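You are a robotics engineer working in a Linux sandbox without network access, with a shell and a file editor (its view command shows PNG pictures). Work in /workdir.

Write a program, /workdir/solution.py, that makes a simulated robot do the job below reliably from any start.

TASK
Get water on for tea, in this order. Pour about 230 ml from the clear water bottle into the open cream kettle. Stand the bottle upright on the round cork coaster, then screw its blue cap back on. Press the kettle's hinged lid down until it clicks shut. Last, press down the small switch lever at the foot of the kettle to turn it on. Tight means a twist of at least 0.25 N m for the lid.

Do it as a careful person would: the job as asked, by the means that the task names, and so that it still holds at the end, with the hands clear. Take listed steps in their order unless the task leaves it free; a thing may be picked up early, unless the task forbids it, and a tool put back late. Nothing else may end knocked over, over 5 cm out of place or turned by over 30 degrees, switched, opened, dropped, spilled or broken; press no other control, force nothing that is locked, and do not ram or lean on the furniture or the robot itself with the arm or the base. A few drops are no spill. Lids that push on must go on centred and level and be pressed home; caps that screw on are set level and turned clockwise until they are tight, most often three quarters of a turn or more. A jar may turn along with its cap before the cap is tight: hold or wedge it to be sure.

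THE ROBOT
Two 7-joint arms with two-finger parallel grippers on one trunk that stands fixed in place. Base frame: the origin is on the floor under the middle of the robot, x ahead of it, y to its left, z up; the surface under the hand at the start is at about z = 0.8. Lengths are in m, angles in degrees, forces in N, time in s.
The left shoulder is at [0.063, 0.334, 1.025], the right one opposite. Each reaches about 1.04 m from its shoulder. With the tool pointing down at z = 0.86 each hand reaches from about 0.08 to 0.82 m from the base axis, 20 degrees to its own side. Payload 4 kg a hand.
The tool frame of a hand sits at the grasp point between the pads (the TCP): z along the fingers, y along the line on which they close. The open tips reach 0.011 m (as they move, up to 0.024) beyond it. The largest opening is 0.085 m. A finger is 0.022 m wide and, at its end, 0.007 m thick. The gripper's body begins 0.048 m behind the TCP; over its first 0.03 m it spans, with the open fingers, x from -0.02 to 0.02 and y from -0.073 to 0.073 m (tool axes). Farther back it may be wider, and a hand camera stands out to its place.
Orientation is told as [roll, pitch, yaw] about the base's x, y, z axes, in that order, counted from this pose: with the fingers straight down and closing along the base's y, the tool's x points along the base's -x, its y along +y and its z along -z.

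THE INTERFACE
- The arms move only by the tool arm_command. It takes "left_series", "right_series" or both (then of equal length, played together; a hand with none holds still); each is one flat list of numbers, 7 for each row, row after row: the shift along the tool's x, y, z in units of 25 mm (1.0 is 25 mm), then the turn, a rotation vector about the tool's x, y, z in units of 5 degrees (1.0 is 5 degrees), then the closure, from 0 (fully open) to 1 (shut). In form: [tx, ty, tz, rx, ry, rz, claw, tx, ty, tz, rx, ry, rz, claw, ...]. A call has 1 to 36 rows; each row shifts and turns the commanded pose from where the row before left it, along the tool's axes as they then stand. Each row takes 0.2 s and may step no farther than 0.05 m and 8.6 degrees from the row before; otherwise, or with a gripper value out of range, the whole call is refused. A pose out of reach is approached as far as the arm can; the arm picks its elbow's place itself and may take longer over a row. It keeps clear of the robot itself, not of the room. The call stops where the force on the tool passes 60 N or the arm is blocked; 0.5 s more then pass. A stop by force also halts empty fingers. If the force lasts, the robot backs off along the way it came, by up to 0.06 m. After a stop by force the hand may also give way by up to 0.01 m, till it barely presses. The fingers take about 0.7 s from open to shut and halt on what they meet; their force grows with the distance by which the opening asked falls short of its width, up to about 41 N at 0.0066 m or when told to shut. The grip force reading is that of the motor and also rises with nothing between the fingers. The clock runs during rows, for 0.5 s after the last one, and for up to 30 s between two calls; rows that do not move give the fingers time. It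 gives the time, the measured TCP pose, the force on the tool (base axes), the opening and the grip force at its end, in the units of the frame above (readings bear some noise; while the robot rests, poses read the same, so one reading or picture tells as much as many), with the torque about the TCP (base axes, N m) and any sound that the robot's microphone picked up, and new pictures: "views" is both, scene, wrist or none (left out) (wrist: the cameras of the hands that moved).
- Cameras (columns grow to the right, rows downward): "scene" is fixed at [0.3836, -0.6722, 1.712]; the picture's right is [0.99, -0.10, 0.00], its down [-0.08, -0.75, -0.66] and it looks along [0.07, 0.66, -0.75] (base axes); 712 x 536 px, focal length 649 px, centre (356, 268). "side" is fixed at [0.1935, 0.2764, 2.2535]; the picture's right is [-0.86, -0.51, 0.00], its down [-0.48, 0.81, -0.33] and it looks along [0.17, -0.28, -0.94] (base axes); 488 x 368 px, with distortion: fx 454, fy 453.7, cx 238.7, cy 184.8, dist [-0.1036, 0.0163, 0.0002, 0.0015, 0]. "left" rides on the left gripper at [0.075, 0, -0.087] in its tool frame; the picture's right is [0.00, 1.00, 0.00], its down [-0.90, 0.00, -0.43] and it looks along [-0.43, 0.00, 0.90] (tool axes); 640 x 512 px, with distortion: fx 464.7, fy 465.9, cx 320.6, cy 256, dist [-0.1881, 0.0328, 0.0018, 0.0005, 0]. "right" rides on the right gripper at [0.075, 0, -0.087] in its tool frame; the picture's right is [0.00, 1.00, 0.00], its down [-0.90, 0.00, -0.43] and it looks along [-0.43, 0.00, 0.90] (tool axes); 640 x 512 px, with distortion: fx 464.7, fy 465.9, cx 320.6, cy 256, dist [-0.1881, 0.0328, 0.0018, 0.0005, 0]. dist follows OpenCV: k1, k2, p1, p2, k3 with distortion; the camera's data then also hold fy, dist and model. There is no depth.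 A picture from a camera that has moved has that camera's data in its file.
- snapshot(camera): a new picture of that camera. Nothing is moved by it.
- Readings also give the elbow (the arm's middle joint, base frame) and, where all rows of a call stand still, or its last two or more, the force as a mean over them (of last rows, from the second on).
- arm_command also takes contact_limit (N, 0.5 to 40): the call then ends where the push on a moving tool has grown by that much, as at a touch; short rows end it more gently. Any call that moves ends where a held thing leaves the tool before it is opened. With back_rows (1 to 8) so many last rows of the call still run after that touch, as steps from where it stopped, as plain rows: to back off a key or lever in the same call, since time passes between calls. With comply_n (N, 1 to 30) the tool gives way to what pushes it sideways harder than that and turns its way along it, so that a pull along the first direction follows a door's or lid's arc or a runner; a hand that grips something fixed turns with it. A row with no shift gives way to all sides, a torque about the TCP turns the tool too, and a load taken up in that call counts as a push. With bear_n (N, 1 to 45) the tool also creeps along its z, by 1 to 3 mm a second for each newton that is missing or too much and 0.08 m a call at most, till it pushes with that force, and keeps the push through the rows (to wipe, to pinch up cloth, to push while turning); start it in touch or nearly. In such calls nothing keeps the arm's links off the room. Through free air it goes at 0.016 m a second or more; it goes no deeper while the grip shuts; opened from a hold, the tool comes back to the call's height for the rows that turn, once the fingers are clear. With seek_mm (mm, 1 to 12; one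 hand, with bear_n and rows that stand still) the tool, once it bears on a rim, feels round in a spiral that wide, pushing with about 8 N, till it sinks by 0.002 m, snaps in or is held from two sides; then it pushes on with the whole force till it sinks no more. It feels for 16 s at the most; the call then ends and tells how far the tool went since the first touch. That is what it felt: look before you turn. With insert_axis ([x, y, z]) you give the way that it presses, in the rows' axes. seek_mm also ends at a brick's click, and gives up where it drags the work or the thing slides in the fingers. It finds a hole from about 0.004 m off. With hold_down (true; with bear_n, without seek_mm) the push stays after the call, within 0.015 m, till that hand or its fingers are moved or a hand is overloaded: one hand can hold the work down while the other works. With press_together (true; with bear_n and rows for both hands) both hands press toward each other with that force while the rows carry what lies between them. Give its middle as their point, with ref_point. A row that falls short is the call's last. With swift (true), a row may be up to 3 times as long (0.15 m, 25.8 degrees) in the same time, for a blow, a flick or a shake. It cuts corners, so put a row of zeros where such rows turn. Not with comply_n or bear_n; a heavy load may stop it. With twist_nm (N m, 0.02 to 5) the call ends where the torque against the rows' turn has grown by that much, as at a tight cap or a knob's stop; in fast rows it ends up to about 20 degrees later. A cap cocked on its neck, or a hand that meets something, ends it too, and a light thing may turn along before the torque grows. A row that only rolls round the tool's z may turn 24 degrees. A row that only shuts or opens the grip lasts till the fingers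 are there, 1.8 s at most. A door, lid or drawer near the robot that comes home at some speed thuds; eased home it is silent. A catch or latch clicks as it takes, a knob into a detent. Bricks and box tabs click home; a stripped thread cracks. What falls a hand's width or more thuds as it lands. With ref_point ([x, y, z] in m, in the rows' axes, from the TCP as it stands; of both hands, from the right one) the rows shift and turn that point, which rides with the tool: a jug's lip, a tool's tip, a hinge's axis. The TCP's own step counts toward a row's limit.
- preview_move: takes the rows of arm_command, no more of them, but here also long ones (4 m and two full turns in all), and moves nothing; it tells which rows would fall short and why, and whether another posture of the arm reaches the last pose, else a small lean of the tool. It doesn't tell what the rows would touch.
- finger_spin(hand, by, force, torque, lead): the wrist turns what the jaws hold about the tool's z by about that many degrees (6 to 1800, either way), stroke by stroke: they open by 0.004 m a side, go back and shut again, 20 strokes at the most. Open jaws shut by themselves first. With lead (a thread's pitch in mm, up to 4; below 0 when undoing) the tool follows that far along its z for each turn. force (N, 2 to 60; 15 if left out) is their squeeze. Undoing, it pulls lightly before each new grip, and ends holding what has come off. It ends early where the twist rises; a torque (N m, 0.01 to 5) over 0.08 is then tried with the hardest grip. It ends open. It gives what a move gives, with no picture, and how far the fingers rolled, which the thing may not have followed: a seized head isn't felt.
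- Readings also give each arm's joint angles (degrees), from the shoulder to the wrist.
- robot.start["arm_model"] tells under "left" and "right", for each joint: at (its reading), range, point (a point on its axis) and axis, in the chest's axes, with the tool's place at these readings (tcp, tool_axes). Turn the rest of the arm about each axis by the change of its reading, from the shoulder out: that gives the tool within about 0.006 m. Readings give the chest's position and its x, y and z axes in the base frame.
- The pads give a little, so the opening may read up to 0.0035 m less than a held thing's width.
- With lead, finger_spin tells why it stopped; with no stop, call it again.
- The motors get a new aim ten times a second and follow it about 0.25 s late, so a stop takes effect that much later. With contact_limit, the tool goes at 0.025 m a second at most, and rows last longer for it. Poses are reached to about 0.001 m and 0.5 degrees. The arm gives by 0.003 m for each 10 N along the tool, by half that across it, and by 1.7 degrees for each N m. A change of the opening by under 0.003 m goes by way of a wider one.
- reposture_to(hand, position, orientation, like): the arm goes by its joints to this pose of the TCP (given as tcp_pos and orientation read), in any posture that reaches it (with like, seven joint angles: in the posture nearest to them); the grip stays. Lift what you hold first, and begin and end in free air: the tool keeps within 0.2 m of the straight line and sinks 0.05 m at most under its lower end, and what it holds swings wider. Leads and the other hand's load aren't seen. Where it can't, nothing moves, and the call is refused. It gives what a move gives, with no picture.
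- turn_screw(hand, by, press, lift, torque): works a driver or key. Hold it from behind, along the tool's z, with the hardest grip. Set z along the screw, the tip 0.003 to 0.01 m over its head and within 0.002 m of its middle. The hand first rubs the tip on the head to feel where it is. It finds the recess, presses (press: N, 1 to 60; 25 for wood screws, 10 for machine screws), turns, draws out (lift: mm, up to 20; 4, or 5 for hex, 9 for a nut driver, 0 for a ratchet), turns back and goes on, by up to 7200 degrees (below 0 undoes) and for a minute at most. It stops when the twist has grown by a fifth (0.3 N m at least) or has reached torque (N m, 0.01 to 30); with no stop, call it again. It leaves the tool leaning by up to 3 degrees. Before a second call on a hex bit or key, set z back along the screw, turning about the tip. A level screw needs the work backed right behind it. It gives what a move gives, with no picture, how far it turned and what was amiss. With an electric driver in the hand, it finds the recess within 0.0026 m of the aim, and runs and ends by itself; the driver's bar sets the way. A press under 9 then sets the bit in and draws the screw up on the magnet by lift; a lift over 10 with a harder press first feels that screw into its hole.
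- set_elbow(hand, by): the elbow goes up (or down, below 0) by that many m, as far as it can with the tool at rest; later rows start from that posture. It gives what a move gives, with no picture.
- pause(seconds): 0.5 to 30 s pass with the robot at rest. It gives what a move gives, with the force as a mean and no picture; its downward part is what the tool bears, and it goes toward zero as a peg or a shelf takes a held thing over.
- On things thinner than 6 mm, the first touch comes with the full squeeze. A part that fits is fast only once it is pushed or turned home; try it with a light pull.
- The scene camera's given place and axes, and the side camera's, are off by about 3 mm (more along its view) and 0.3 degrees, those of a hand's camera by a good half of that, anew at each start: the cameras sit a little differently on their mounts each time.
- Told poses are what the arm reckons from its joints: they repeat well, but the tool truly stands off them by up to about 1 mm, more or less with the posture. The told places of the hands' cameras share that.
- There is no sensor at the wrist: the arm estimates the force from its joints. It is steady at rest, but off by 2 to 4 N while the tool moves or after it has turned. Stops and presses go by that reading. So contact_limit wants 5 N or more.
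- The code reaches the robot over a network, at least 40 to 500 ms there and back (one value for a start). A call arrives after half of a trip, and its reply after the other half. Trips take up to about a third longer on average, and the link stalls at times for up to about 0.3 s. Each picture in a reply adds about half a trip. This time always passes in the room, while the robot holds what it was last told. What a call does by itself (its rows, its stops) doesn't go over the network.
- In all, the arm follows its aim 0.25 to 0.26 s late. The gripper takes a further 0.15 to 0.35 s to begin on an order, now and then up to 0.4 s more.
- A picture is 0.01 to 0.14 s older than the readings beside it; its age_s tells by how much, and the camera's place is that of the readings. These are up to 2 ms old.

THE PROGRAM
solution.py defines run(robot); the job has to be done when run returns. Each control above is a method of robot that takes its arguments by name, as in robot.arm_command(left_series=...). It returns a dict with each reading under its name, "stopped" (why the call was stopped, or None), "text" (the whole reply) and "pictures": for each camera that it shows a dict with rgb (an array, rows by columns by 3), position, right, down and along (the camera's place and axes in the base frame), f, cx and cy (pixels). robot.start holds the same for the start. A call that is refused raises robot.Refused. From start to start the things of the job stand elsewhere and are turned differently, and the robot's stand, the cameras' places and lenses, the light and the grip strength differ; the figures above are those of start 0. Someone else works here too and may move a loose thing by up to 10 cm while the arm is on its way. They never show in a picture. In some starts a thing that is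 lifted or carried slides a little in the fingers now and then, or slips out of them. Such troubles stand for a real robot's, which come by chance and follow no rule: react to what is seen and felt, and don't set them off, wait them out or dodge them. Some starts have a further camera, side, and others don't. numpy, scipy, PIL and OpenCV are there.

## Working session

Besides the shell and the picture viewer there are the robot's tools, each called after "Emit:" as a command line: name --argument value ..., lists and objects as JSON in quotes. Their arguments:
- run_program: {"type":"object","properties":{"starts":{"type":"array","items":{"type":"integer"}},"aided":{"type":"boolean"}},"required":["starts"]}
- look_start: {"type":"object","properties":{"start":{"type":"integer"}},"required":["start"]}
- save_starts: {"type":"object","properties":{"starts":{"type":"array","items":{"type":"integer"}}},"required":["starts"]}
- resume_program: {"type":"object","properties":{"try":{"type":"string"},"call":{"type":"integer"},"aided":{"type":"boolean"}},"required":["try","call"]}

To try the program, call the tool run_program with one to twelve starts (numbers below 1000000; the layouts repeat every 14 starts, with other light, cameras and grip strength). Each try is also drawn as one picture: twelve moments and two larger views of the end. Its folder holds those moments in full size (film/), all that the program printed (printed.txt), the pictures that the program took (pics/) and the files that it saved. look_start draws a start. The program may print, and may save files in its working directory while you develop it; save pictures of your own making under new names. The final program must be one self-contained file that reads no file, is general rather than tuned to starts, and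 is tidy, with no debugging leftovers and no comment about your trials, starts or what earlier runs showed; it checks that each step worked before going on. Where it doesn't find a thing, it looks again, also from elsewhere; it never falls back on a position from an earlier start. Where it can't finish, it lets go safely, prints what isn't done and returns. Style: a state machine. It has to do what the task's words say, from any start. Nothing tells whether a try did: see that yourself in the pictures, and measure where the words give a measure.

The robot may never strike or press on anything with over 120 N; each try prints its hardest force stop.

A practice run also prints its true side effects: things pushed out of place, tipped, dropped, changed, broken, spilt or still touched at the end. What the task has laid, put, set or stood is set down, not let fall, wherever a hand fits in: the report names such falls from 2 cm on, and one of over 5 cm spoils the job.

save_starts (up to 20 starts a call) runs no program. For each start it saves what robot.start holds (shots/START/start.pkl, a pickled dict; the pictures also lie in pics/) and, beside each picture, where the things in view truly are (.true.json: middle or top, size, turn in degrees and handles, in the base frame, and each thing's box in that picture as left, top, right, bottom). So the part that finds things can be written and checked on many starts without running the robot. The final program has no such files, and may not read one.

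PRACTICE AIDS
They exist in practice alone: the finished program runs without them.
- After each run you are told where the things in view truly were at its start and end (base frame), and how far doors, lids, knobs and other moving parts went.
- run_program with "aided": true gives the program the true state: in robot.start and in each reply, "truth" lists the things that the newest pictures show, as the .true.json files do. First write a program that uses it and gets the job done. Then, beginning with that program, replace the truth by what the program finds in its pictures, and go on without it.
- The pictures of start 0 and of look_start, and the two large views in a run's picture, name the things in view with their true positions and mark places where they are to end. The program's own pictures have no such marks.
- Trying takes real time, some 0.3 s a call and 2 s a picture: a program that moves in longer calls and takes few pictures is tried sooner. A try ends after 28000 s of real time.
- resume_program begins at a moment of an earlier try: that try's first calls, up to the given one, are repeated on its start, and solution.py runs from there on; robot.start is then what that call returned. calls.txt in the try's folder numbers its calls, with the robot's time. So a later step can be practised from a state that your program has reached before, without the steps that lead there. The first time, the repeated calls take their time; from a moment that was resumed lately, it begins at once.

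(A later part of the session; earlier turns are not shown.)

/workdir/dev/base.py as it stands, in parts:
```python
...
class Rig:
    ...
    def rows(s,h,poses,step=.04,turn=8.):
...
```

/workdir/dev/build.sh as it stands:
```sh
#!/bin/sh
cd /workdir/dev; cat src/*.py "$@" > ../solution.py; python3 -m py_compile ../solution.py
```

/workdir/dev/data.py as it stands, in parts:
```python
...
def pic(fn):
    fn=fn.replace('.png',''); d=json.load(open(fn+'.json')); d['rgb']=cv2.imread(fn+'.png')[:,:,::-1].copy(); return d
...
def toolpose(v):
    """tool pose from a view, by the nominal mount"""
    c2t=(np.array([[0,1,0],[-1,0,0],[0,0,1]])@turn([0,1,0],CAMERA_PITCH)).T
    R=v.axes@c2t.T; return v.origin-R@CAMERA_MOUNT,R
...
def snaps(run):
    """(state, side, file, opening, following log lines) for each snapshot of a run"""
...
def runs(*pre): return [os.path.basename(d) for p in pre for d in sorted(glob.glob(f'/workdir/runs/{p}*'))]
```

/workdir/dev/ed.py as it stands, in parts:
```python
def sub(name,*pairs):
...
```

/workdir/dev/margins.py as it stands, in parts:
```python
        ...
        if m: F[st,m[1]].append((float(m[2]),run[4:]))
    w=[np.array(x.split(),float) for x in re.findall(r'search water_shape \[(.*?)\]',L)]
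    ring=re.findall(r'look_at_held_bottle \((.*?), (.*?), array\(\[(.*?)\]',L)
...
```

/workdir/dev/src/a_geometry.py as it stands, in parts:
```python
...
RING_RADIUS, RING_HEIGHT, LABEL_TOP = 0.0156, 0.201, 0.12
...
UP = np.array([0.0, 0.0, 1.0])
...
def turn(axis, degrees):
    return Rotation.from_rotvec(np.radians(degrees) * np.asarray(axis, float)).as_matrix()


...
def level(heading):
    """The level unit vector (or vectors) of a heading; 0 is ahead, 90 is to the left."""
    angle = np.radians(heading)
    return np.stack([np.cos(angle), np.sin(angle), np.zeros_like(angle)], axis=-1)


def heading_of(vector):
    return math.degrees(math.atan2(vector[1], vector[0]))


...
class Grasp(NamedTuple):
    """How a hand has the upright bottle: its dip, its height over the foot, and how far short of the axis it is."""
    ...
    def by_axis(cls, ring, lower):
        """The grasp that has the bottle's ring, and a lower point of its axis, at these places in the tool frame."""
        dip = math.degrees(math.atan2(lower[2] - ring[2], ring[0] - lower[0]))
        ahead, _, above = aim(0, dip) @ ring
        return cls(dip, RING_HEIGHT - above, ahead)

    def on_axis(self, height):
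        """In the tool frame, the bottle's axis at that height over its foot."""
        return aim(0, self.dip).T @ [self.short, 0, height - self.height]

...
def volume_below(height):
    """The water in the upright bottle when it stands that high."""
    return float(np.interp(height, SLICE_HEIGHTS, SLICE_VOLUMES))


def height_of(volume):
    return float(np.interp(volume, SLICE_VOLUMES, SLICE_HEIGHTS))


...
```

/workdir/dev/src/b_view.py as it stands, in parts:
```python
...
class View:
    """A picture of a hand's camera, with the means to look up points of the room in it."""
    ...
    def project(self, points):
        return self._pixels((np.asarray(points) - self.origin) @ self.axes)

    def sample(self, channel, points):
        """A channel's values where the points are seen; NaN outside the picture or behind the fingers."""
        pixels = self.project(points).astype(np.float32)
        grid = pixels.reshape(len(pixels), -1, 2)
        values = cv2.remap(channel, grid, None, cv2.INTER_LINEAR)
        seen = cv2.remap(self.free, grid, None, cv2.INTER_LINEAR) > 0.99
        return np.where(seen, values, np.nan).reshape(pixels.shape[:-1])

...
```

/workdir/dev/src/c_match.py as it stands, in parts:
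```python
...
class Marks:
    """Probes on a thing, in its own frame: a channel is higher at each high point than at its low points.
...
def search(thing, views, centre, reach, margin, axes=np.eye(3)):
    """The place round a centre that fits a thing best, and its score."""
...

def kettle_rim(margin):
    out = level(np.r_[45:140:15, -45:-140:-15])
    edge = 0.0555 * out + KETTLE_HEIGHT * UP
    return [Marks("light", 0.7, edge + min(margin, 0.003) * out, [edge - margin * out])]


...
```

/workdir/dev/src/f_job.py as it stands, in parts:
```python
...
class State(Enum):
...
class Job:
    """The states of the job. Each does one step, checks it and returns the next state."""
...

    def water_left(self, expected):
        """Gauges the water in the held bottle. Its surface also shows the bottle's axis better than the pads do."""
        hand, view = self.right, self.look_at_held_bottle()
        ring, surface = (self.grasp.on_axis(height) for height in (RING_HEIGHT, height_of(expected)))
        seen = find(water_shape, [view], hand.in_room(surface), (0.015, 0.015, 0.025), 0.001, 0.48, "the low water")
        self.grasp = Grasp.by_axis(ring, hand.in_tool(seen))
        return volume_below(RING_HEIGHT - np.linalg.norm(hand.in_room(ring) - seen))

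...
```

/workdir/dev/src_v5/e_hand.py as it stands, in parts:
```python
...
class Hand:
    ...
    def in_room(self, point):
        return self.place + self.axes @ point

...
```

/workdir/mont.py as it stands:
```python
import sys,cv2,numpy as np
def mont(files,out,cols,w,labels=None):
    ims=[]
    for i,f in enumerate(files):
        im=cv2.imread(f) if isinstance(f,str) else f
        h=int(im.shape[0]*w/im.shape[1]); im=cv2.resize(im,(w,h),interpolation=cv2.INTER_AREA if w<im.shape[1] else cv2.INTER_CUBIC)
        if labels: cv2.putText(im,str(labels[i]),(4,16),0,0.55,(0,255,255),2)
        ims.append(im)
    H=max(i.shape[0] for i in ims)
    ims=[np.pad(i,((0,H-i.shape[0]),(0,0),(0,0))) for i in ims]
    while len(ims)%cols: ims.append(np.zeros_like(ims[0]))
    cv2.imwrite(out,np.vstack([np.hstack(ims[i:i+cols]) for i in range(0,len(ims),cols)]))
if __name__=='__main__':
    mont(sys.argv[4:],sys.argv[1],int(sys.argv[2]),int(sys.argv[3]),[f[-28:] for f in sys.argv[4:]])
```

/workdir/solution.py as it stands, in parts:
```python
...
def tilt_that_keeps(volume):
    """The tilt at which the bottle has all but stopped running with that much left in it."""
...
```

```bash
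cd /workdir; for s in $(seq 136 147); do echo "## $s $(grep -E 'water_left|wait tilt 8|water_shape' runs/033_start$s/log.txt | sed -E 's/ +/ /g; s/search water_shape \[[^]]*\]//; s/water_left//' | tr '\n' '|' | cut -c1-420)"; done
```

```text
## 136   fit 0.62 d [ 0. 0. -8.9]| wait tilt 88.47|  fit 0.64 d [ 0.5 -0.3 4. ]|  ('186 ml, gone 218', 'dip 35.1 h 119.8 short 10.9')|
## 137   fit 0.65 d [ 0. 0. -9.7]| wait tilt 88.78|  fit 0.81 d [-0.1 -0.9 0.4]|  ('173 ml, gone 229', 'dip 34.5 h 117.3 short 6.4')|
## 138   fit 0.62 d [ 0. 0. -9.7]| wait tilt 89.06|  fit 0.79 d [1.9 0.1 0.7]|  ('174 ml, gone 228', 'dip 36.1 h 117.2 short 7.9')|
## 139   fit 0.52 d [ 0. 0. -9.4]| wait tilt 89.02|  fit 0.77 d [0.1 0.4 0.8]|  ('175 ml, gone 228', 'dip 35.9 h 118.5 short 7.5')|
## 140   fit 0.65 d [ 0. 0. -9.9]| wait tilt 88.97|  fit 0.78 d [-1. -1. 2.4]|  ('179 ml, gone 223', 'dip 34.8 h 116.3 short 5.3')|
## 141   fit 0.75 d [ 0. 0. -9.5]| wait tilt 89.15|  fit 0.80 d [ 1.6 -1.5 0.1]|  ('173 ml, gone 230', 'dip 35.7 h 115.6 short 5.8')|
## 142   fit 0.60 d [ 0. 0. -9.3]| wait tilt 88.79|  fit 0.67 d [ 1.5 -0.1 0.6]|  ('175 ml, gone 228', 'dip 35.3 h 119.5 short 9.4')|
## 143   fit 0.58 d [ 0. 0. -9.4]| wait tilt 88.47|  fit 0.65 d [-2.3 0.1 14. ]|  ('214 ml, gone 189', 'dip 34.2 h 117.1 short 5.1')| wait tilt 88.78|  fit 0.67 d [-3. 0.4 11.1]|  ('205 ml, gone 198', 'dip 34.1 h 118.2 short 6.5')| wait tilt 88.36|  fit 0.73 d [0.9 0.8 2.7]|  ('181 ml, gone 222', 'dip 35.2 h 118.5 short 5.4')|
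## 144   fit 0.63 d [ 0. 0. -9.9]| wait tilt 88.83|  fit 0.81 d [-0. -2.4 1.8]|  ('177 ml, gone 225', 'dip 35.6 h 115.3 short 4.9')|
## 145   fit 0.69 d [ 0. 0. -9.7]| wait tilt 88.64|  fit 0.78 d [ 1. -1.5 -1.3]|  ('168 ml, gone 234', 'dip 35.1 h 116.2 short 6.5')|
## 146   fit 0.56 d [ 0. 0. -9.5]| wait tilt 88.92|  fit 0.93 d [-1.4 1.9 -2.3]|  ('166 ml, gone 236', 'dip 35.7 h 116.9 short 3.7')|
## 147   fit 0.65 d [ 0. 0. -9.6]| wait tilt 88.64|  fit 0.73 d [-0.2 5.5 14.6]|  ('215 ml, gone 188', 'dip 33.6 h 116.6 short 5.6')| wait tilt 88.94|  fit 0.74 d [1.4 2. 3.9]|  ('184 ml, gone 219', 'dip 35.4 h 116.7 short 7.1')|
```

```bash
cd /workdir; for s in 143 147; do echo "######## $s"; sed -n '/== take_bottle/,/== take_cap/p' runs/033_start$s/log.txt | grep -E "==|look_at_held|water_left|SETBACK|wait tilt 8|pause r" | cut -c1-150 | awk '!/pause/ || (++n%7==6)' | head -50; done
```

```text
######## 143
== take_bottle after call 24 cpu 34 full None
    look_at_held_bottle dip 34.8 h 117.0 short 6.4 slid -0.0
    look_at_held_bottle dip 34.9 h 117.4 short 6.4 slid 0.4
== pour after call 39 cpu 37 full 403.0392609360401
    look_at_held_bottle dip 35.3 h 116.9 short 6.4 slid -0.2
50 pause r t 128.8 [0.6962, -0.1466, 1.1081] w 0.0596 q [19, 30, -4, 122, -15, -62, -80] F [-4.7, 0.1, -1.4] {'seconds': 2} 
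    wait tilt 88.47
    look_at_held_bottle dip 35.1 h 117.2 short 6.4 slid 0.1
    water_left ('214 ml, gone 189', 'dip 34.2 h 117.1 short 5.1')
!! SETBACK pour too little has been poured
== recover after call 53 cpu 39 full 403.0392609360401
== survey after call 65 cpu 39 full 403.0392609360401
== take_bottle after call 87 cpu 66 full 403.0392609360401
    look_at_held_bottle dip 35.1 h 117.7 short 8.2 slid -0.1
    look_at_held_bottle dip 35.3 h 117.9 short 8.2 slid 0.1
== pour after call 102 cpu 68 full 403.0392609360401
    look_at_held_bottle dip 35.5 h 118.0 short 8.2 slid 0.2
113 pause r t 280.8 [0.6949, -0.1466, 1.107] w 0.0601 q [11, 31, -15, 122, -17, -65, -74] F [-4.1, 2.1, -2.2] {'seconds': 2} 
    wait tilt 88.78
    look_at_held_bottle dip 35.3 h 118.3 short 8.2 slid 0.5
    water_left ('205 ml, gone 198', 'dip 34.1 h 118.2 short 6.5')
!! SETBACK pour too little has been poured
== recover after call 117 cpu 70 full 403.0392609360401
== survey after call 129 cpu 70 full 403.0392609360401
== take_bottle after call 151 cpu 100 full 403.0392609360401
    look_at_held_bottle dip 34.7 h 118.2 short 5.2 slid 0.3
    look_at_held_bottle dip 34.7 h 117.9 short 5.2 slid 0.0
== pour after call 167 cpu 102 full 403.0392609360401
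    look_at_held_bottle dip 35.2 h 117.8 short 5.2 slid -0.0
177 pause r t 432.2 [0.6974, -0.1483, 1.107] w 0.0584 q [70, 54, 77, 124, 7, -56, -145] F [-2.8, 1.2, -2.9] {'seconds': 2} 
    wait tilt 88.36
    look_at_held_bottle dip 35.0 h 118.5 short 5.2 slid 0.6
    water_left ('181 ml, gone 222', 'dip 35.2 h 118.5 short 5.4')
== stand_bottle after call 182 cpu 104 full 403.0392609360401
== take_cap after call 199 cpu 105 full 403.0392609360401
######## 147
== take_bottle after call 24 cpu 33 full None
    look_at_held_bottle dip 35.1 h 117.3 short 7.8 slid 0.2
    look_at_held_bottle dip 35.2 h 116.7 short 7.8 slid -0.3
== pour after call 39 cpu 36 full 402.36545812081926
    look_at_held_bottle dip 35.4 h 117.2 short 7.8 slid 0.2
50 pause r t 129.2 [0.5915, -0.1443, 1.1076] w 0.0593 q [5, 28, -34, 138, -27, -80, -67] F [-1.8, -1.1, 0.2] {'seconds': 2} 
    wait tilt 88.64
    look_at_held_bottle dip 35.0 h 116.8 short 7.8 slid -0.2
    water_left ('215 ml, gone 188', 'dip 33.6 h 116.6 short 5.6')
!! SETBACK pour too little has been poured
== recover after call 53 cpu 38 full 402.36545812081926
== survey after call 66 cpu 38 full 402.36545812081926
== take_bottle after call 88 cpu 67 full 402.36545812081926
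    look_at_held_bottle dip 35.0 h 116.8 short 7.1 slid -0.3
    look_at_held_bottle dip 34.9 h 116.7 short 7.1 slid -0.4
== pour after call 103 cpu 69 full 402.36545812081926
    look_at_held_bottle dip 35.7 h 116.5 short 7.1 slid -0.5
114 pause r t 282.9 [0.5919, -0.1439, 1.1076] w 0.0593 q [51, 25, 26, 139, -19, -69, -93] F [-0.2, -0.9, -2.3] {'seconds': 2} 
    wait tilt 88.94
    look_at_held_bottle dip 35.3 h 116.7 short 7.1 slid -0.4
    water_left ('184 ml, gone 219', 'dip 35.4 h 116.7 short 7.1')
== stand_bottle after call 117 cpu 71 full 402.36545812081926
== take_cap after call 134 cpu 72 full 402.36545812081926
```

```bash
cd /workdir/dev; sed -n 40,70p data.py; cat t55.py | head -30
```

```text
                if t: tr[t[1]]=np.array(eval(t[2]))
            out.append(dict(state=st,side=m[1],file=files[m[1]].pop(0),w=w.get(m[1][0],.085),pos=pos.get(m[1][0]),after='\n'.join(L[i+1:j]),truth=dict(tr),n=int(l.split()[0])))
    return out
def runs(*pre): return [os.path.basename(d) for p in pre for d in sorted(glob.glob(f'/workdir/runs/{p}*'))]
from data import *
def held(run):
    d='/workdir/runs/'+run; L=open(d+'/log.txt').read().split('\n'); F=[f for f in sorted(glob.glob(d+'/pics/*_right.png')) if '/000_' not in f]; out=[]; st=None
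    for i,l in enumerate(L):
        if l.startswith('=='): st=l.split()[1]
        if re.match(r'\d+ snap right',l):
            f=F.pop(0); t=[x for x in L[i+1:i+9] if 'TRUE ahead' in x or re.match(r'\d',x)][:1]
            if t and 'TRUE' in t[0] and st in('take_bottle','pour'):
                v=View(pic(f),.059); p,R=toolpose(v); out.append((st,f,v,p,R,[float(x) for x in re.findall(r'-?[\d.]+',t[0])]))
    return out
if __name__=='__main__':
  ims=[]
  for run in runs('031'):
    for st,f,v,p,R,T in held(run)[:5]:
        if st=='take_bottle' and ims and ims[-1][0]==run: continue
        g=v.in_frame(p,R@aim(0,35).T)
        pl,fit=search(ring_shape,[g],np.array([.004,0,.078]),(.018,.006,.018),.003)
        print(run[4:],st[:4],T,(pl*1000).round(1),round(fit,2))
        if st=='take_bottle':
            im=np.clip(v.rgb*2,0,255).astype('u1').copy()
            for r,z in((.0156,-.0015),(.014,.0015)):
                for q in g.project(pl+r*level(np.arange(0,360,5))+z*UP): cv2.circle(im,tuple(q.round().astype(int)),1,(255,255,0),-1)
            ims.append((run,im[:290,100:540,::-1]))
  mont([i for _,i in ims],'/workdir/v/m.png',3,560)
```

```bash
cd /workdir/dev; cat > t60.py <<'E'
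from data import *
ims=[]
for run in ('033_start143','033_start147','033_start141'):
    for s in snaps(run):
        if s['state']=='pour' and 'water_shape' in s['after']:
            m=re.search(r'water_shape \[(.*?)\]',s['after']); c=np.array([float(x) for x in m[1].split()])
            ml=re.search(r"'(\d+) ml",s['after'])[1]
            v=View(pic(s['file']),.059); im=np.clip(v.rgb*(150/v.rgb[250:480,200:440].mean()),0,255).astype('u1').copy()
            im=cv2.resize(im,None,fx=2,fy=2,interpolation=cv2.INTER_CUBIC)
            for p in v.project(c+.0302*level(np.arange(0,360,20))): cv2.circle(im,(int(2*p[0]),int(2*p[1])),2,(255,0,0),-1)
            im=im[400:1024,330:950].copy(); cv2.putText(im,run[-3:]+' '+ml,(10,30),0,1,(255,255,0),2); ims.append(im[...,::-1])
mont(ims,'/workdir/v/m.png',3,520)
E
python3 t60.py
```

```text
(no output)
```

View /workdir/v/m.png

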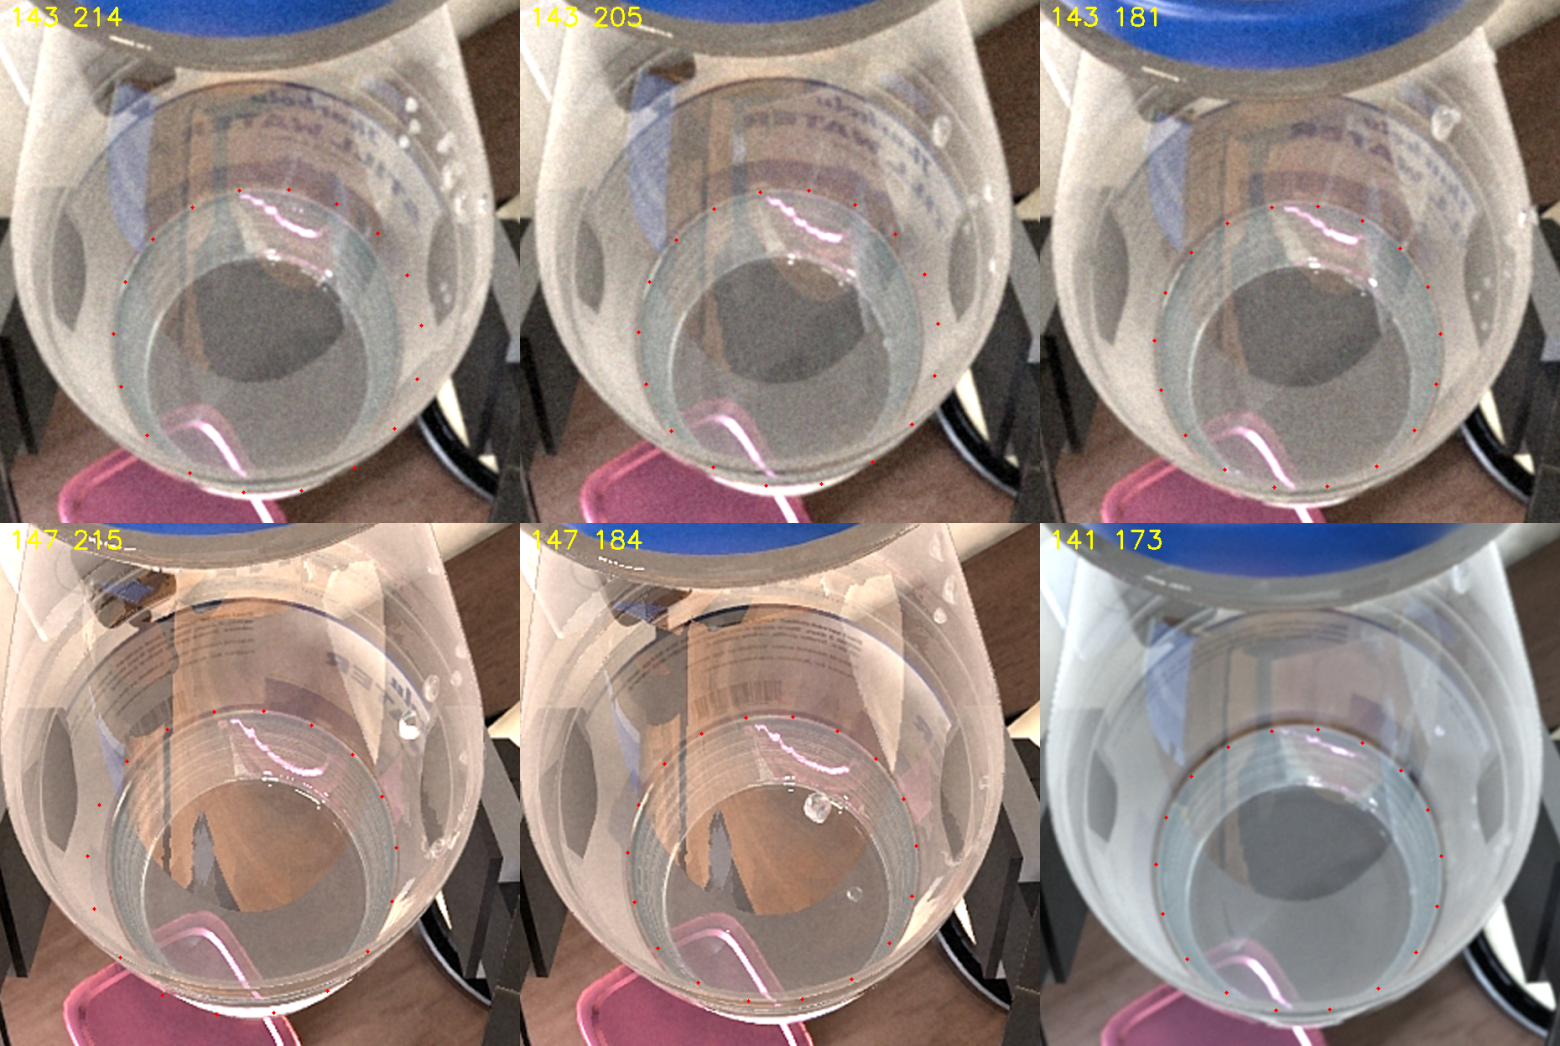

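```bash
cd /workdir/dev; cat > t61.py <<'E'
from data import *
def gauge_set():
    out=[]
    for run in runs('031','032','033'):
        S=snaps(run)
        last=None
        for s in S:
            if s['state']=='pour' and s['side']=='right' and 'kettle_rim' not in s['after'] and 'look_at_held' in s['after']:
                v=View(pic(s['file']),.059); p,R=toolpose(v)
                m=re.search(r'look_at_held_bottle dip ([\d.]+) h ([\d.]+) short ([-\d.]+)',s['after'])
                if not m: continue
                g=Grasp(float(m[1]),float(m[2])/1000,float(m[3])/1000)
                out.append((run[:3]+'_'+run[9:],v,p,R,g))
    return out
if __name__=='__main__':
    G=gauge_set(); print(len(G)); rows=[]
    for name,v,p,R,g in G:
        c=p+R@g.on_axis(height_of(173))
        c,fit=search(water_shape,[v],c,(.008,.008,0),.001)
        r=np.linspace(.024,.037,40); a=np.arange(0,360,2)+heading_of(R[:,2])-180
        P=c+r[:,None,None]*level(a)[None]
        l=v.sample(v.light,P); k=v.sample(v.cool,P)
        l=128+400*(l-np.nanmedian(l)); k=128+1200*(k-np.nanmedian(k))
        row=cv2.resize(np.nan_to_num(np.hstack([l,k])).clip(0,255).astype('u1'),None,fx=2,fy=2); cv2.putText(row,name,(2,12),0,.45,255,1); rows.append(row)
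    if len(rows)%2: rows.append(0*rows[0])
    h=len(rows)//2; cv2.imwrite('/workdir/v/m.png',np.hstack([np.vstack(rows[:h]),np.vstack(rows[h:])]))
E
python3 t61.py
```

```text
22
```

View /workdir/v/m.png

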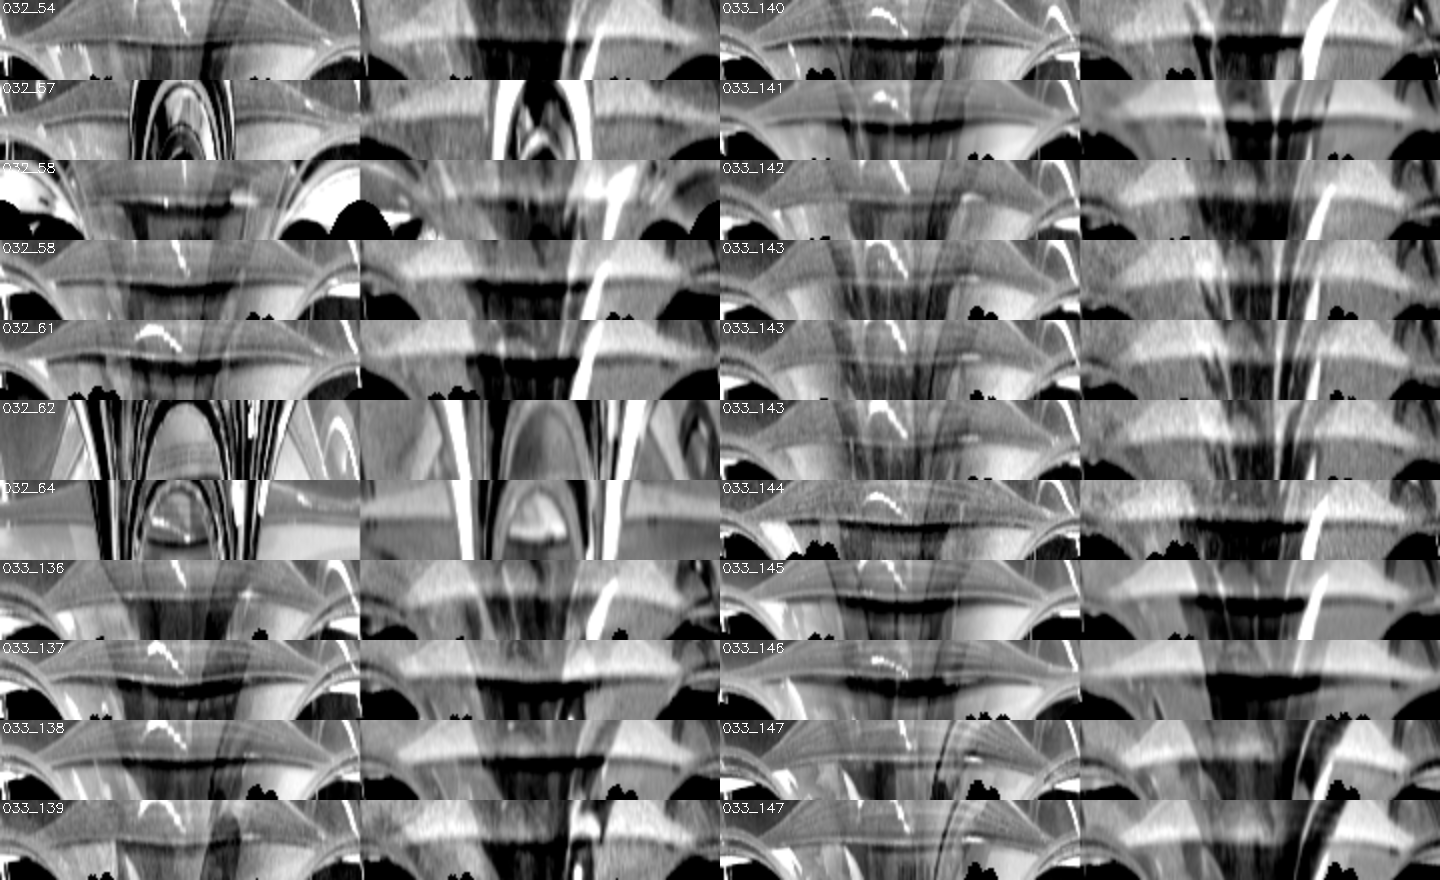

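```bash
cd /workdir/dev; cat > t62.py <<'E'
from t61 import *
G=gauge_set()
def mk(span,cc,valley,step=4,lc=.05):
    def shape(margin):
        out=level(np.arange(-span,span+1,step))
        m=[Marks('cool',cc,(.0302-margin)*out,[(.0302+margin)*out])]
        if valley==1: m.append(Marks('light',-lc,(.0305)*out,[(.0305-margin)*out]))
        if valley==2: m.append(Marks('light',lc,(.0305-margin)*out,[(.0305)*out]))
        if valley==3: m.append(Marks('light',lc,(.0302-margin)*out,[(.0305)*out])); m.append(Marks('light',lc,(.0308+margin)*out,[(.0305)*out]))
        return m
    return shape
print([n[4:] for n,*_ in G])
for name,sh in [('old',None)]+[(p,mk(*p)) for p in [(120,.065,0),(110,.065,0),(130,.065,0),(120,.1,0),(120,.04,0),(120,.065,2),(120,.065,3),(120,.1,3)]]:
    V=[];F=[];D=[]
    for n,v,p,R,g in G:
        ring=p+R@g.on_axis(RING_HEIGHT); c=p+R@g.on_axis(height_of(173))
        c2,fit=search(sh or water_shape,[v],c,(.015,.015,.025),.001,turn(UP,heading_of(R[:,2])))
        V.append(volume_below(RING_HEIGHT-np.linalg.norm(ring-c2))); F.append(fit); D.append(Grasp.by_axis(g.on_axis(RING_HEIGHT),R.T@(c2-p)).dip)
    V=np.array(V); k=np.array([n.startswith('033') for n,*_ in G])
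    print(name,V.round().astype(int),'033: %.0f +- %.1f'%(V[k].mean(),V[k].std()),'fit %.2f %.2f'%(min(F),np.mean(F)),'dip %.1f +- %.2f'%(np.mean(np.array(D)[k]),np.std(np.array(D)[k])))
E
time python3 t62.py
```

```text
['54', '57', '58', '58', '61', '62', '64', '136', '137', '138', '139', '140', '141', '142', '143', '143', '143', '144', '145', '146', '147', '147']
old [179 250 210 177 167 186 194 184 172 179 174 177 172 175 216 211 180 177 168 165 216 183] 033: 183 +- 16.4 fit 0.55 0.73 dip 35.1 +- 0.69
(120, 0.065, 0) [173 149 175 172 160 179 182 177 169 166 172 172 168 176 182 174 175 177 166 163 183 182] 033: 173 +- 6.0 fit 0.47 0.85 dip 35.7 +- 0.39
(110, 0.065, 0) [172 154 174 170 159 183 178 172 167 170 166 170 167 174 175 170 172 177 166 161 179 180] 033: 171 +- 5.1 fit 0.42 0.85 dip 35.9 +- 0.46
(130, 0.065, 0) [174 165 174 173 164 178 185 179 169 174 174 171 169 179 181 176 177 177 168 164 184 184] 033: 175 +- 5.8 fit 0.46 0.86 dip 35.6 +- 0.41
(120, 0.1, 0) [171 260 174 172 160 180 184 177 168 172 172 170 168 175 182 174 173 177 165 163 183 181] 033: 173 +- 5.9 fit 0.40 0.74 dip 35.8 +- 0.36
(120, 0.04, 0) [172 149 179 171 162 184 179 175 164 166 171 173 169 178 182 172 176 176 166 160 182 182] 033: 173 +- 6.6 fit 0.48 0.89 dip 35.7 +- 0.41
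(120, 0.065, 2) [177 171 181 177 168 187 162 176 172 178 173 177 173 175 175 171 172 179 173 168 180 179] 033: 175 +- 3.3 fit 0.40 0.72 dip 35.9 +- 0.53
(120, 0.065, 3) [176 172 172 181 175 191 172 176 177 180 180 180 178 174 164 175 176 183 174 176 164 183] 033: 176 +- 5.4 fit 0.41 0.70 dip 35.9 +- 0.39
(120, 0.1, 3) [176 175 181 182 175 193 172 174 177 180 173 180 178 175 164 175 176 183 175 176 164 182] 033: 175 +- 5.3 fit 0.38 0.66 dip 36.0 +- 0.41
real	4m44.956s
user	8m7.546s
sys	1m2.716s
```

```bash
cd /workdir/dev; cat x_spill.py; cat res.py; cat x_stop2.py; grep -l "x_spill\|spill" ../runs/*/solution.py | head
```

```text
_pour=Job.pour
def _spill(self):
    self.kettle=self.kettle+[-.13,0,.03]; self.full_ml=volume_below(.1412); self.lean=0.0
    globals()['find']=lambda thing,views,centre,reach,margin,least,name,axes=np.eye(3): search(thing,views,centre,reach,margin,axes)[0]
    _pour(self); log('lean',self.lean); self.right.wait(3); return None
Job.pour=_spill
import sys,glob,subprocess,re,pickle
AM=pickle.load(open('/workdir/shots/0/start.pkl','rb'))['arm_model']
run,state=sys.argv[1:3]; k=int(sys.argv[3]) if len(sys.argv)>3 else 0
f=sorted(glob.glob(f'/workdir/runs/{run}/job_*_{state}.pkl'),key=lambda x:int(re.search(r'job_(\d+)',x)[1]))[k]; n=int(re.search(r'job_(\d+)',f)[1])
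open('/workdir/dev/_res.py','w').write(f'\nRESUME={open(f,"rb").read()!r}\nARM_MODEL={AM!r}\nRESUME_N={n}\nRESUME_STATE={state!r}\n')
subprocess.run(['/workdir/dev/build.sh','dbg.py','_res.py',*sys.argv[4:]]); print('resume',run,'call',n)

def _end(self): return None
Job.take_cap=_end
Job.give_up=_end
../runs/018_start24/solution.py
../runs/019_start24/solution.py
```

```bash
cd /workdir/dev; python3 - <<'E'
from ed import sub
sub('c', '''def find(thing, views''', '''def low_water_shape(margin):
    """The surface as the holding hand sees it: its near edge is behind the bottle's shoulder, the rest a dark line."""
    out = level(np.arange(-120, 121, 4))
    inside = (0.0302 - margin) * out
    return [Marks("cool", 0.065, inside, [(0.0302 + margin) * out]),
            Marks("light", 0.05, inside + 0.0003 * out, [0.0305 * out])]


def find(thing, views''')
sub('f', '''        seen = find(water_shape, [view], hand.in_room(surface), (0.015, 0.015, 0.025), 0.001, 0.48, "the low water")
''', '''        seen = find(low_water_shape, [view], hand.in_room(surface), (0.015, 0.015, 0.025), 0.001, 0.35, "the low water",
                    turn(UP, heading_of(hand.axes[:, 2])))
''')
E
cat > x_spill.py <<'E'

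_pour=Job.pour
def _spill(self):
    self.kettle=self.kettle+[-.13,0,.03]; globals()['POUR_ML']=SPILL_ML
    globals()['find']=lambda thing,views,centre,reach,margin,least,name,axes=np.eye(3): search(thing,views,centre,reach,margin,axes)[0]
    self.setbacks[State.POUR]=2; _pour(self); print('full',self.full_ml,'gone',self.full_ml-self.water_left(self.full_ml-230)); return None
Job.pour=_spill
E
echo "SPILL_ML=230" > _ml.py; cat ed.py; python3 res.py 033_start143 pour 0 _ml.py x_spill.py; awk 'length>120' src/*.py
```

```text
def sub(name,*pairs):
    p='/workdir/dev/'+(name if name.endswith('.py') else {'a':'src/a_geometry.py','b':'src/b_view.py','c':'src/c_match.py','d':'src/d_clutter.py','e':'src/e_hand.py','f':'src/f_job.py'}[name]); s=open(p).read()
    for a,b in zip(pairs[::2],pairs[1::2]):
        if isinstance(a,tuple):
            i=s.index(a[0]); j=s.index(a[1],i+1) if a[1] else len(s); s=s[:i]+b+s[j:]
        else:
            assert s.count(a)==1,(s.count(a),a); s=s.replace(a,b)
    open(p,'w').write(s)
resume 033_start143 call 39
```

Emit:
resume_program --try "033_start143" --call 39

```text
start 143: the program ran to its end; ended at 140 s after 17 calls; force stops 0; side effects: spilled 215 ml or g; water is still touched; something was spilt; picture: runs/034_start143/film.png
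truly, at the start (base frame, m): water bottle middle [0.701, 0.12, 0.906], turned 88.0 degrees; kettle middle [0.65, -0.284, 0.914], turned -90.0 degrees; coaster top [0.525, 0.263, 0.806], turned -25.0 degrees; kettle lid middle [0.65, -0.305, 1.072], turned to 82.0 degrees (shut 0.0, open 82.0); kettle switch middle [0.553, -0.308, 0.838], turned to 0.0 degrees (shut 0.0, open 14.0); tumbler middle [0.53, 0.1, 0.846], turned -90.0 degrees; mug middle [0.54, -0.04, 0.847], turned -120.0 degrees; spray bottle trigger middle [0.72, 0.267, 1.025], turned to -0.0 degrees (shut 0.0, open 20.0)
truly, at the end (base frame, m): water bottle middle [0.571, -0.088, 1.15], turned 37.0 degrees; kettle middle [0.65, -0.284, 0.914], turned -90.0 degrees; coaster top [0.525, 0.263, 0.806], turned -25.0 degrees; kettle lid middle [0.65, -0.305, 1.072], turned to 81.8 degrees (shut 0.0, open 82.0); kettle switch middle [0.553, -0.308, 0.838], turned to 0.0 degrees (shut 0.0, open 14.0); lid middle [0.68, -0.04, 0.907], turned -90.0 degrees; mug middle [0.54, -0.04, 0.847], turned -120.0 degrees; kettle base plug middle [0.845, -0.11, 0.98], turned -90.0 degrees; tea tin middle [0.68, -0.04, 0.856], turned -90.0 degrees; teaspoon middle [0.485, -0.15, 0.807], turned -85.0 degrees; tumbler middle [0.53, 0.1, 0.846], turned -90.0 degrees; kettle base middle [0.65, -0.252, 0.811], turned -90.0 degrees; kettle base cord middle [0.802, -0.145, 0.838]; spray bottle trigger middle [0.72, 0.267, 1.025], turned to -0.0 degrees (shut 0.0, open 20.0); lid middle [0.63, 0.17, 0.806], turned -90.0 degrees; spray bottle middle [0.72, 0.23, 0.935], turned -90.0 degrees
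truly, parts that move: kettle lid turns from 0 (shut) to 82 (open) degrees: 82 at the start, 81.8 to 82 on the way, 81.8 at the end; kettle switch turns from 0 (shut) to 14 (open) degrees: 0 at the start, 0 to 0 on the way, 0 at the end; spray bottle trigger turns from 0 (shut) to 20 (open) degrees: -0 at the start, -0 to -0 on the way, -0 at the end
full 403.0392609360401 gone 230.8584884044162
```

```bash
cd /workdir; grep -E "wait tilt|water_left|look_at_held|low_water" runs/034_start143/log.txt | cut -c1-150; for r in 018 019; do echo $r; grep -E "wait|lean|tilt" runs/${r}_start24/log.txt | head -5| cut -c1-150; cat runs/${r}_start24/printed.txt; grep -n "LIP_HEAD =\|POUR_ML =\|hand.wait" runs/${r}_start24/solution.py; done; python3 -c "
import sys; sys.path.insert(0,'dev')
from data import *
for v in (150,160,173,188,200): print(v,tilt_that_keeps(v))"; cd dev; python3 res.py 033_start141 pour 0 _ml.py x_spill.py
```

```text
    look_at_held_bottle dip 35.5 h 117.0 short 6.4 slid -0.1
    wait tilt 88.83
    wait tilt 0.00
    look_at_held_bottle dip 35.4 h 116.9 short 6.4 slid -0.2
    search low_water_shape [ 0.5743 -0.0895  1.0983] fit 0.51 d [ 4.1 -1.9 -5. ]
    water_left ('158 ml, gone 245', 'dip 37.2 h 117.1 short 9.0')
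    look_at_held_bottle dip 37.1 h 116.9 short 9.0 slid -0.2
    search low_water_shape [ 0.5728 -0.0878  1.1032] fit 0.50 d [-1.   2.  -0.3]
    water_left ('172 ml, gone 231', 'dip 36.3 h 116.8 short 7.9')
018
.arm = robot, side, Arm(robot.start, side)
                                                   ~~~^^^^^^^^^^^^^^^^^^^
  File "solution.py", line 520, in __init__
    model, chest = start["arm_model"][side], np.array(start["chest position"])
                   ~~~~~^^^^^^^^^^^^^
KeyError: 'arm_model'

21:POUR_ML = 230
139:LIP_HEAD = 0.003   # how far the water stands over the lip when its flow has died down
889:        hand.wait(1)
924:        hand.wait(16)
926:        hand.wait(1)
1020:        hand.wait(1)
019
== pour after call 39 cpu 1 lean 0.0 full 404.5741500194743
lean -1.4271205010125487
21:POUR_ML = 230
139:LIP_HEAD = 0.003   # how far the water stands over the lip when its flow has died down
889:        hand.wait(1)
924:        hand.wait(16)
926:        hand.wait(1)
1020:        hand.wait(1)
150 89.64940280786678
160 89.19389132602602
173 88.608466209534
188 87.9400225454718
200 87.40923560856368
resume 033_start141 call 39
```

Emit:
resume_program --try "033_start141" --call 39

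```text
start 141: the program ran to its end; ended at 155 s after 16 calls; force stops 0; side effects: spilled 215 ml or g; water is still touched; something was spilt; picture: runs/035_start141/film.png
truly, at the start (base frame, m): water bottle middle [0.773, 0.127, 0.906], turned -108.0 degrees; kettle middle [0.65, -0.234, 0.914], turned -90.0 degrees; coaster top [0.476, 0.31, 0.806], turned -93.0 degrees; kettle lid middle [0.65, -0.255, 1.072], turned to 82.0 degrees (shut 0.0, open 82.0); kettle switch middle [0.553, -0.258, 0.838], turned to 0.0 degrees (shut 0.0, open 14.0)
truly, at the end (base frame, m): water bottle middle [0.572, -0.04, 1.148], turned -154.0 degrees; kettle middle [0.65, -0.234, 0.914], turned -90.0 degrees; coaster top [0.476, 0.31, 0.806], turned -93.0 degrees; kettle lid middle [0.65, -0.255, 1.072], turned to 82.0 degrees (shut 0.0, open 82.0); kettle switch middle [0.553, -0.258, 0.838], turned to 0.0 degrees (shut 0.0, open 14.0); lid middle [0.68, 0.01, 0.907], turned -90.0 degrees; mug middle [0.54, 0.01, 0.847], turned -120.0 degrees; kettle base plug middle [0.845, -0.06, 0.98], turned -90.0 degrees; tea tin middle [0.68, 0.01, 0.856], turned -90.0 degrees; teaspoon middle [0.485, -0.1, 0.807], turned -85.0 degrees; tumbler middle [0.53, 0.15, 0.846], turned -90.0 degrees; kettle base middle [0.65, -0.202, 0.811], turned -90.0 degrees; kettle base cord middle [0.802, -0.095, 0.838]; spray bottle trigger middle [0.72, 0.317, 1.025], turned to -0.0 degrees (shut 0.0, open 20.0); lid middle [0.63, 0.22, 0.806], turned -90.0 degrees; spray bottle middle [0.72, 0.28, 0.935], turned -90.0 degrees
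truly, parts that move: kettle lid turns from 0 (shut) to 82 (open) degrees: 82 at the start, 82 to 82 on the way, 82 at the end; kettle switch turns from 0 (shut) to 14 (open) degrees: 0 at the start, 0 to 0 on the way, 0 at the end; spray bottle trigger turns from 0 (shut) to 20 (open) degrees: -0 at the start, -0 to -0 on the way, -0 at the end; top sideboard drawer slides from 0 (shut) to 308 (open) mm: 0 at the start, 0 to 0 on the way, 0 at the end
full 402.7029137234959 gone 229.5388194435835
```

```bash
cd /workdir/dev; cat > _ml.py <<'E'
SPILL_ML=230
tilt_that_keeps=lambda v:114.0
E
python3 res.py 033_start141 pour 0 _ml.py x_spill.py; grep -E "wait tilt|water_left" ../runs/035_start141/log.txt
```

```text
resume 033_start141 call 39
    wait tilt 88.51
    wait tilt 0.34
    water_left ('166 ml, gone 237', 'dip 37.1 h 115.9 short 8.0')
    water_left ('173 ml, gone 230', 'dip 36.6 h 115.6 short 7.4')
```

Emit:
resume_program --try "033_start141" --call 39

```text
start 141: the program ran to its end; ended at 166 s after 17 calls; force stops 0; side effects: spilled 396 ml or g; water is still touched; something was spilt; picture: runs/036_start141/film.png
truly, at the start (base frame, m): water bottle middle [0.773, 0.127, 0.906], turned -108.0 degrees; kettle middle [0.65, -0.234, 0.914], turned -90.0 degrees; coaster top [0.476, 0.31, 0.806], turned -93.0 degrees; kettle lid middle [0.65, -0.255, 1.072], turned to 82.0 degrees (shut 0.0, open 82.0); kettle switch middle [0.553, -0.258, 0.838], turned to 0.0 degrees (shut 0.0, open 14.0)
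truly, at the end (base frame, m): water bottle middle [0.572, -0.04, 1.147], turned -154.0 degrees; kettle middle [0.65, -0.234, 0.914], turned -90.0 degrees; coaster top [0.476, 0.31, 0.806], turned -93.0 degrees; kettle lid middle [0.65, -0.255, 1.072], turned to 82.0 degrees (shut 0.0, open 82.0); kettle switch middle [0.553, -0.258, 0.838], turned to 0.0 degrees (shut 0.0, open 14.0); lid middle [0.68, 0.01, 0.907], turned -90.0 degrees; mug middle [0.54, 0.01, 0.847], turned -120.0 degrees; kettle base plug middle [0.845, -0.06, 0.98], turned -90.0 degrees; tea tin middle [0.68, 0.01, 0.856], turned -90.0 degrees; teaspoon middle [0.485, -0.1, 0.807], turned -85.0 degrees; tumbler middle [0.53, 0.15, 0.846], turned -90.0 degrees; kettle base middle [0.65, -0.202, 0.811], turned -90.0 degrees; kettle base cord middle [0.802, -0.095, 0.838]; spray bottle trigger middle [0.72, 0.317, 1.025], turned to -0.0 degrees (shut 0.0, open 20.0); lid middle [0.63, 0.22, 0.806], turned -90.0 degrees; spray bottle middle [0.72, 0.28, 0.935], turned -90.0 degrees
truly, parts that move: kettle lid turns from 0 (shut) to 82 (open) degrees: 82 at the start, 82 to 82 on the way, 82 at the end; kettle switch turns from 0 (shut) to 14 (open) degrees: 0 at the start, 0 to 0 on the way, 0 at the end; spray bottle trigger turns from 0 (shut) to 20 (open) degrees: -0 at the start, -0 to -0 on the way, -0 at the end
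full 402.7029137234959 gone 312.5192687154158
```

```bash
cd /workdir/dev; python3 - <<'E'
from ed import sub
sub('a','[0.025, 0.0305, 0.0305, 0.0295, 0.0115, 0.011]','[0.025, 0.0303, 0.0303, 0.0293, 0.0115, 0.011]','LIP_HEAD = 0.0018','LIP_HEAD = 0.003')
sub('c',('''    inside = (0.0302 - margin) * out
''','def find(thing'),'''    return [Marks("cool", 0.065, (0.0297 - margin) * out, [(0.0297 + margin) * out]),
            Marks("light", 0.05, (0.03 - margin) * out, [0.03 * out])]


''')
E
cat > t62.py <<'E'
from t61 import *
print(volume_below(.1405),[ (v,round(tilt_that_keeps(v),2)) for v in (168,183)])
G=gauge_set()
V=[];F=[];D=[]
for n,v,p,R,g in G:
    ring=p+R@g.on_axis(RING_HEIGHT); c=p+R@g.on_axis(height_of(168))
    c2,fit=search(low_water_shape,[v],c,(.015,.015,.025),.001,turn(UP,heading_of(R[:,2])))
    V.append(volume_below(RING_HEIGHT-np.linalg.norm(ring-c2))); F.append(fit); D.append(Grasp.by_axis(g.on_axis(RING_HEIGHT),R.T@(c2-p)).dip)
V=np.array(V); k=np.array([n.startswith('033') for n,*_ in G])
print(V.round().astype(int),'033: %.0f +- %.1f'%(V[k].mean(),V[k].std()),'fit',np.round(F,2),'dip %.1f +- %.2f'%(np.mean(np.array(D)[k]),np.std(np.array(D)[k])))
E
python3 t62.py; echo "SPILL_ML=230" > _ml.py; python3 res.py 033_start141 pour 0 _ml.py x_spill.py
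```

```text
397.5261319409569 [(168, 89.28), (183, 88.61)]
[181 178 171 184 172 194 169 182 179 183 179 181 179 181 182 176 179 185 176 172 186 185] 033: 180 +- 3.7 fit [0.76 0.5  0.58 0.92 0.83 0.52 0.39 0.68 0.92 0.93 0.72 0.89 0.94 0.63 0.54 0.64 0.64 0.86 0.87 0.92 0.58 0.58] dip 35.6 +- 0.50
resume 033_start141 call 39
```

Emit:
resume_program --try "033_start141" --call 39

```text
start 141: the program ran to its end; ended at 155 s after 16 calls; force stops 0; side effects: spilled 225 ml or g; water is still touched; something was spilt; picture: runs/037_start141/film.png
truly, at the start (base frame, m): water bottle middle [0.773, 0.127, 0.906], turned -108.0 degrees; kettle middle [0.65, -0.234, 0.914], turned -90.0 degrees; coaster top [0.476, 0.31, 0.806], turned -93.0 degrees; kettle lid middle [0.65, -0.255, 1.072], turned to 82.0 degrees (shut 0.0, open 82.0); kettle switch middle [0.553, -0.258, 0.838], turned to 0.0 degrees (shut 0.0, open 14.0)
truly, at the end (base frame, m): water bottle middle [0.572, -0.04, 1.148], turned -154.0 degrees; kettle middle [0.65, -0.234, 0.914], turned -90.0 degrees; coaster top [0.476, 0.31, 0.806], turned -93.0 degrees; kettle lid middle [0.65, -0.255, 1.072], turned to 81.8 degrees (shut 0.0, open 82.0); kettle switch middle [0.553, -0.258, 0.838], turned to 0.0 degrees (shut 0.0, open 14.0); lid middle [0.68, 0.01, 0.907], turned -90.0 degrees; mug middle [0.54, 0.01, 0.847], turned -120.0 degrees; kettle base plug middle [0.845, -0.06, 0.98], turned -90.0 degrees; tea tin middle [0.68, 0.01, 0.856], turned -90.0 degrees; teaspoon middle [0.485, -0.1, 0.807], turned -85.0 degrees; tumbler middle [0.53, 0.15, 0.846], turned -90.0 degrees; kettle base middle [0.65, -0.202, 0.811], turned -90.0 degrees; kettle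 base cord middle [0.802, -0.095, 0.838]; spray bottle trigger middle [0.72, 0.317, 1.025], turned to -0.0 degrees (shut 0.0, open 20.0); lid middle [0.63, 0.22, 0.806], turned -90.0 degrees; spray bottle middle [0.72, 0.28, 0.935], turned -90.0 degrees
truly, parts that move: kettle lid turns from 0 (shut) to 82 (open) degrees: 82 at the start, 81.8 to 82 on the way, 81.8 at the end; kettle switch turns from 0 (shut) to 14 (open) degrees: 0 at the start, 0 to 0 on the way, 0 at the end; spray bottle trigger turns from 0 (shut) to 20 (open) degrees: -0 at the start, -0 to -0 on the way, -0 at the end
full 402.7029137234959 gone 221.74734990274024
```

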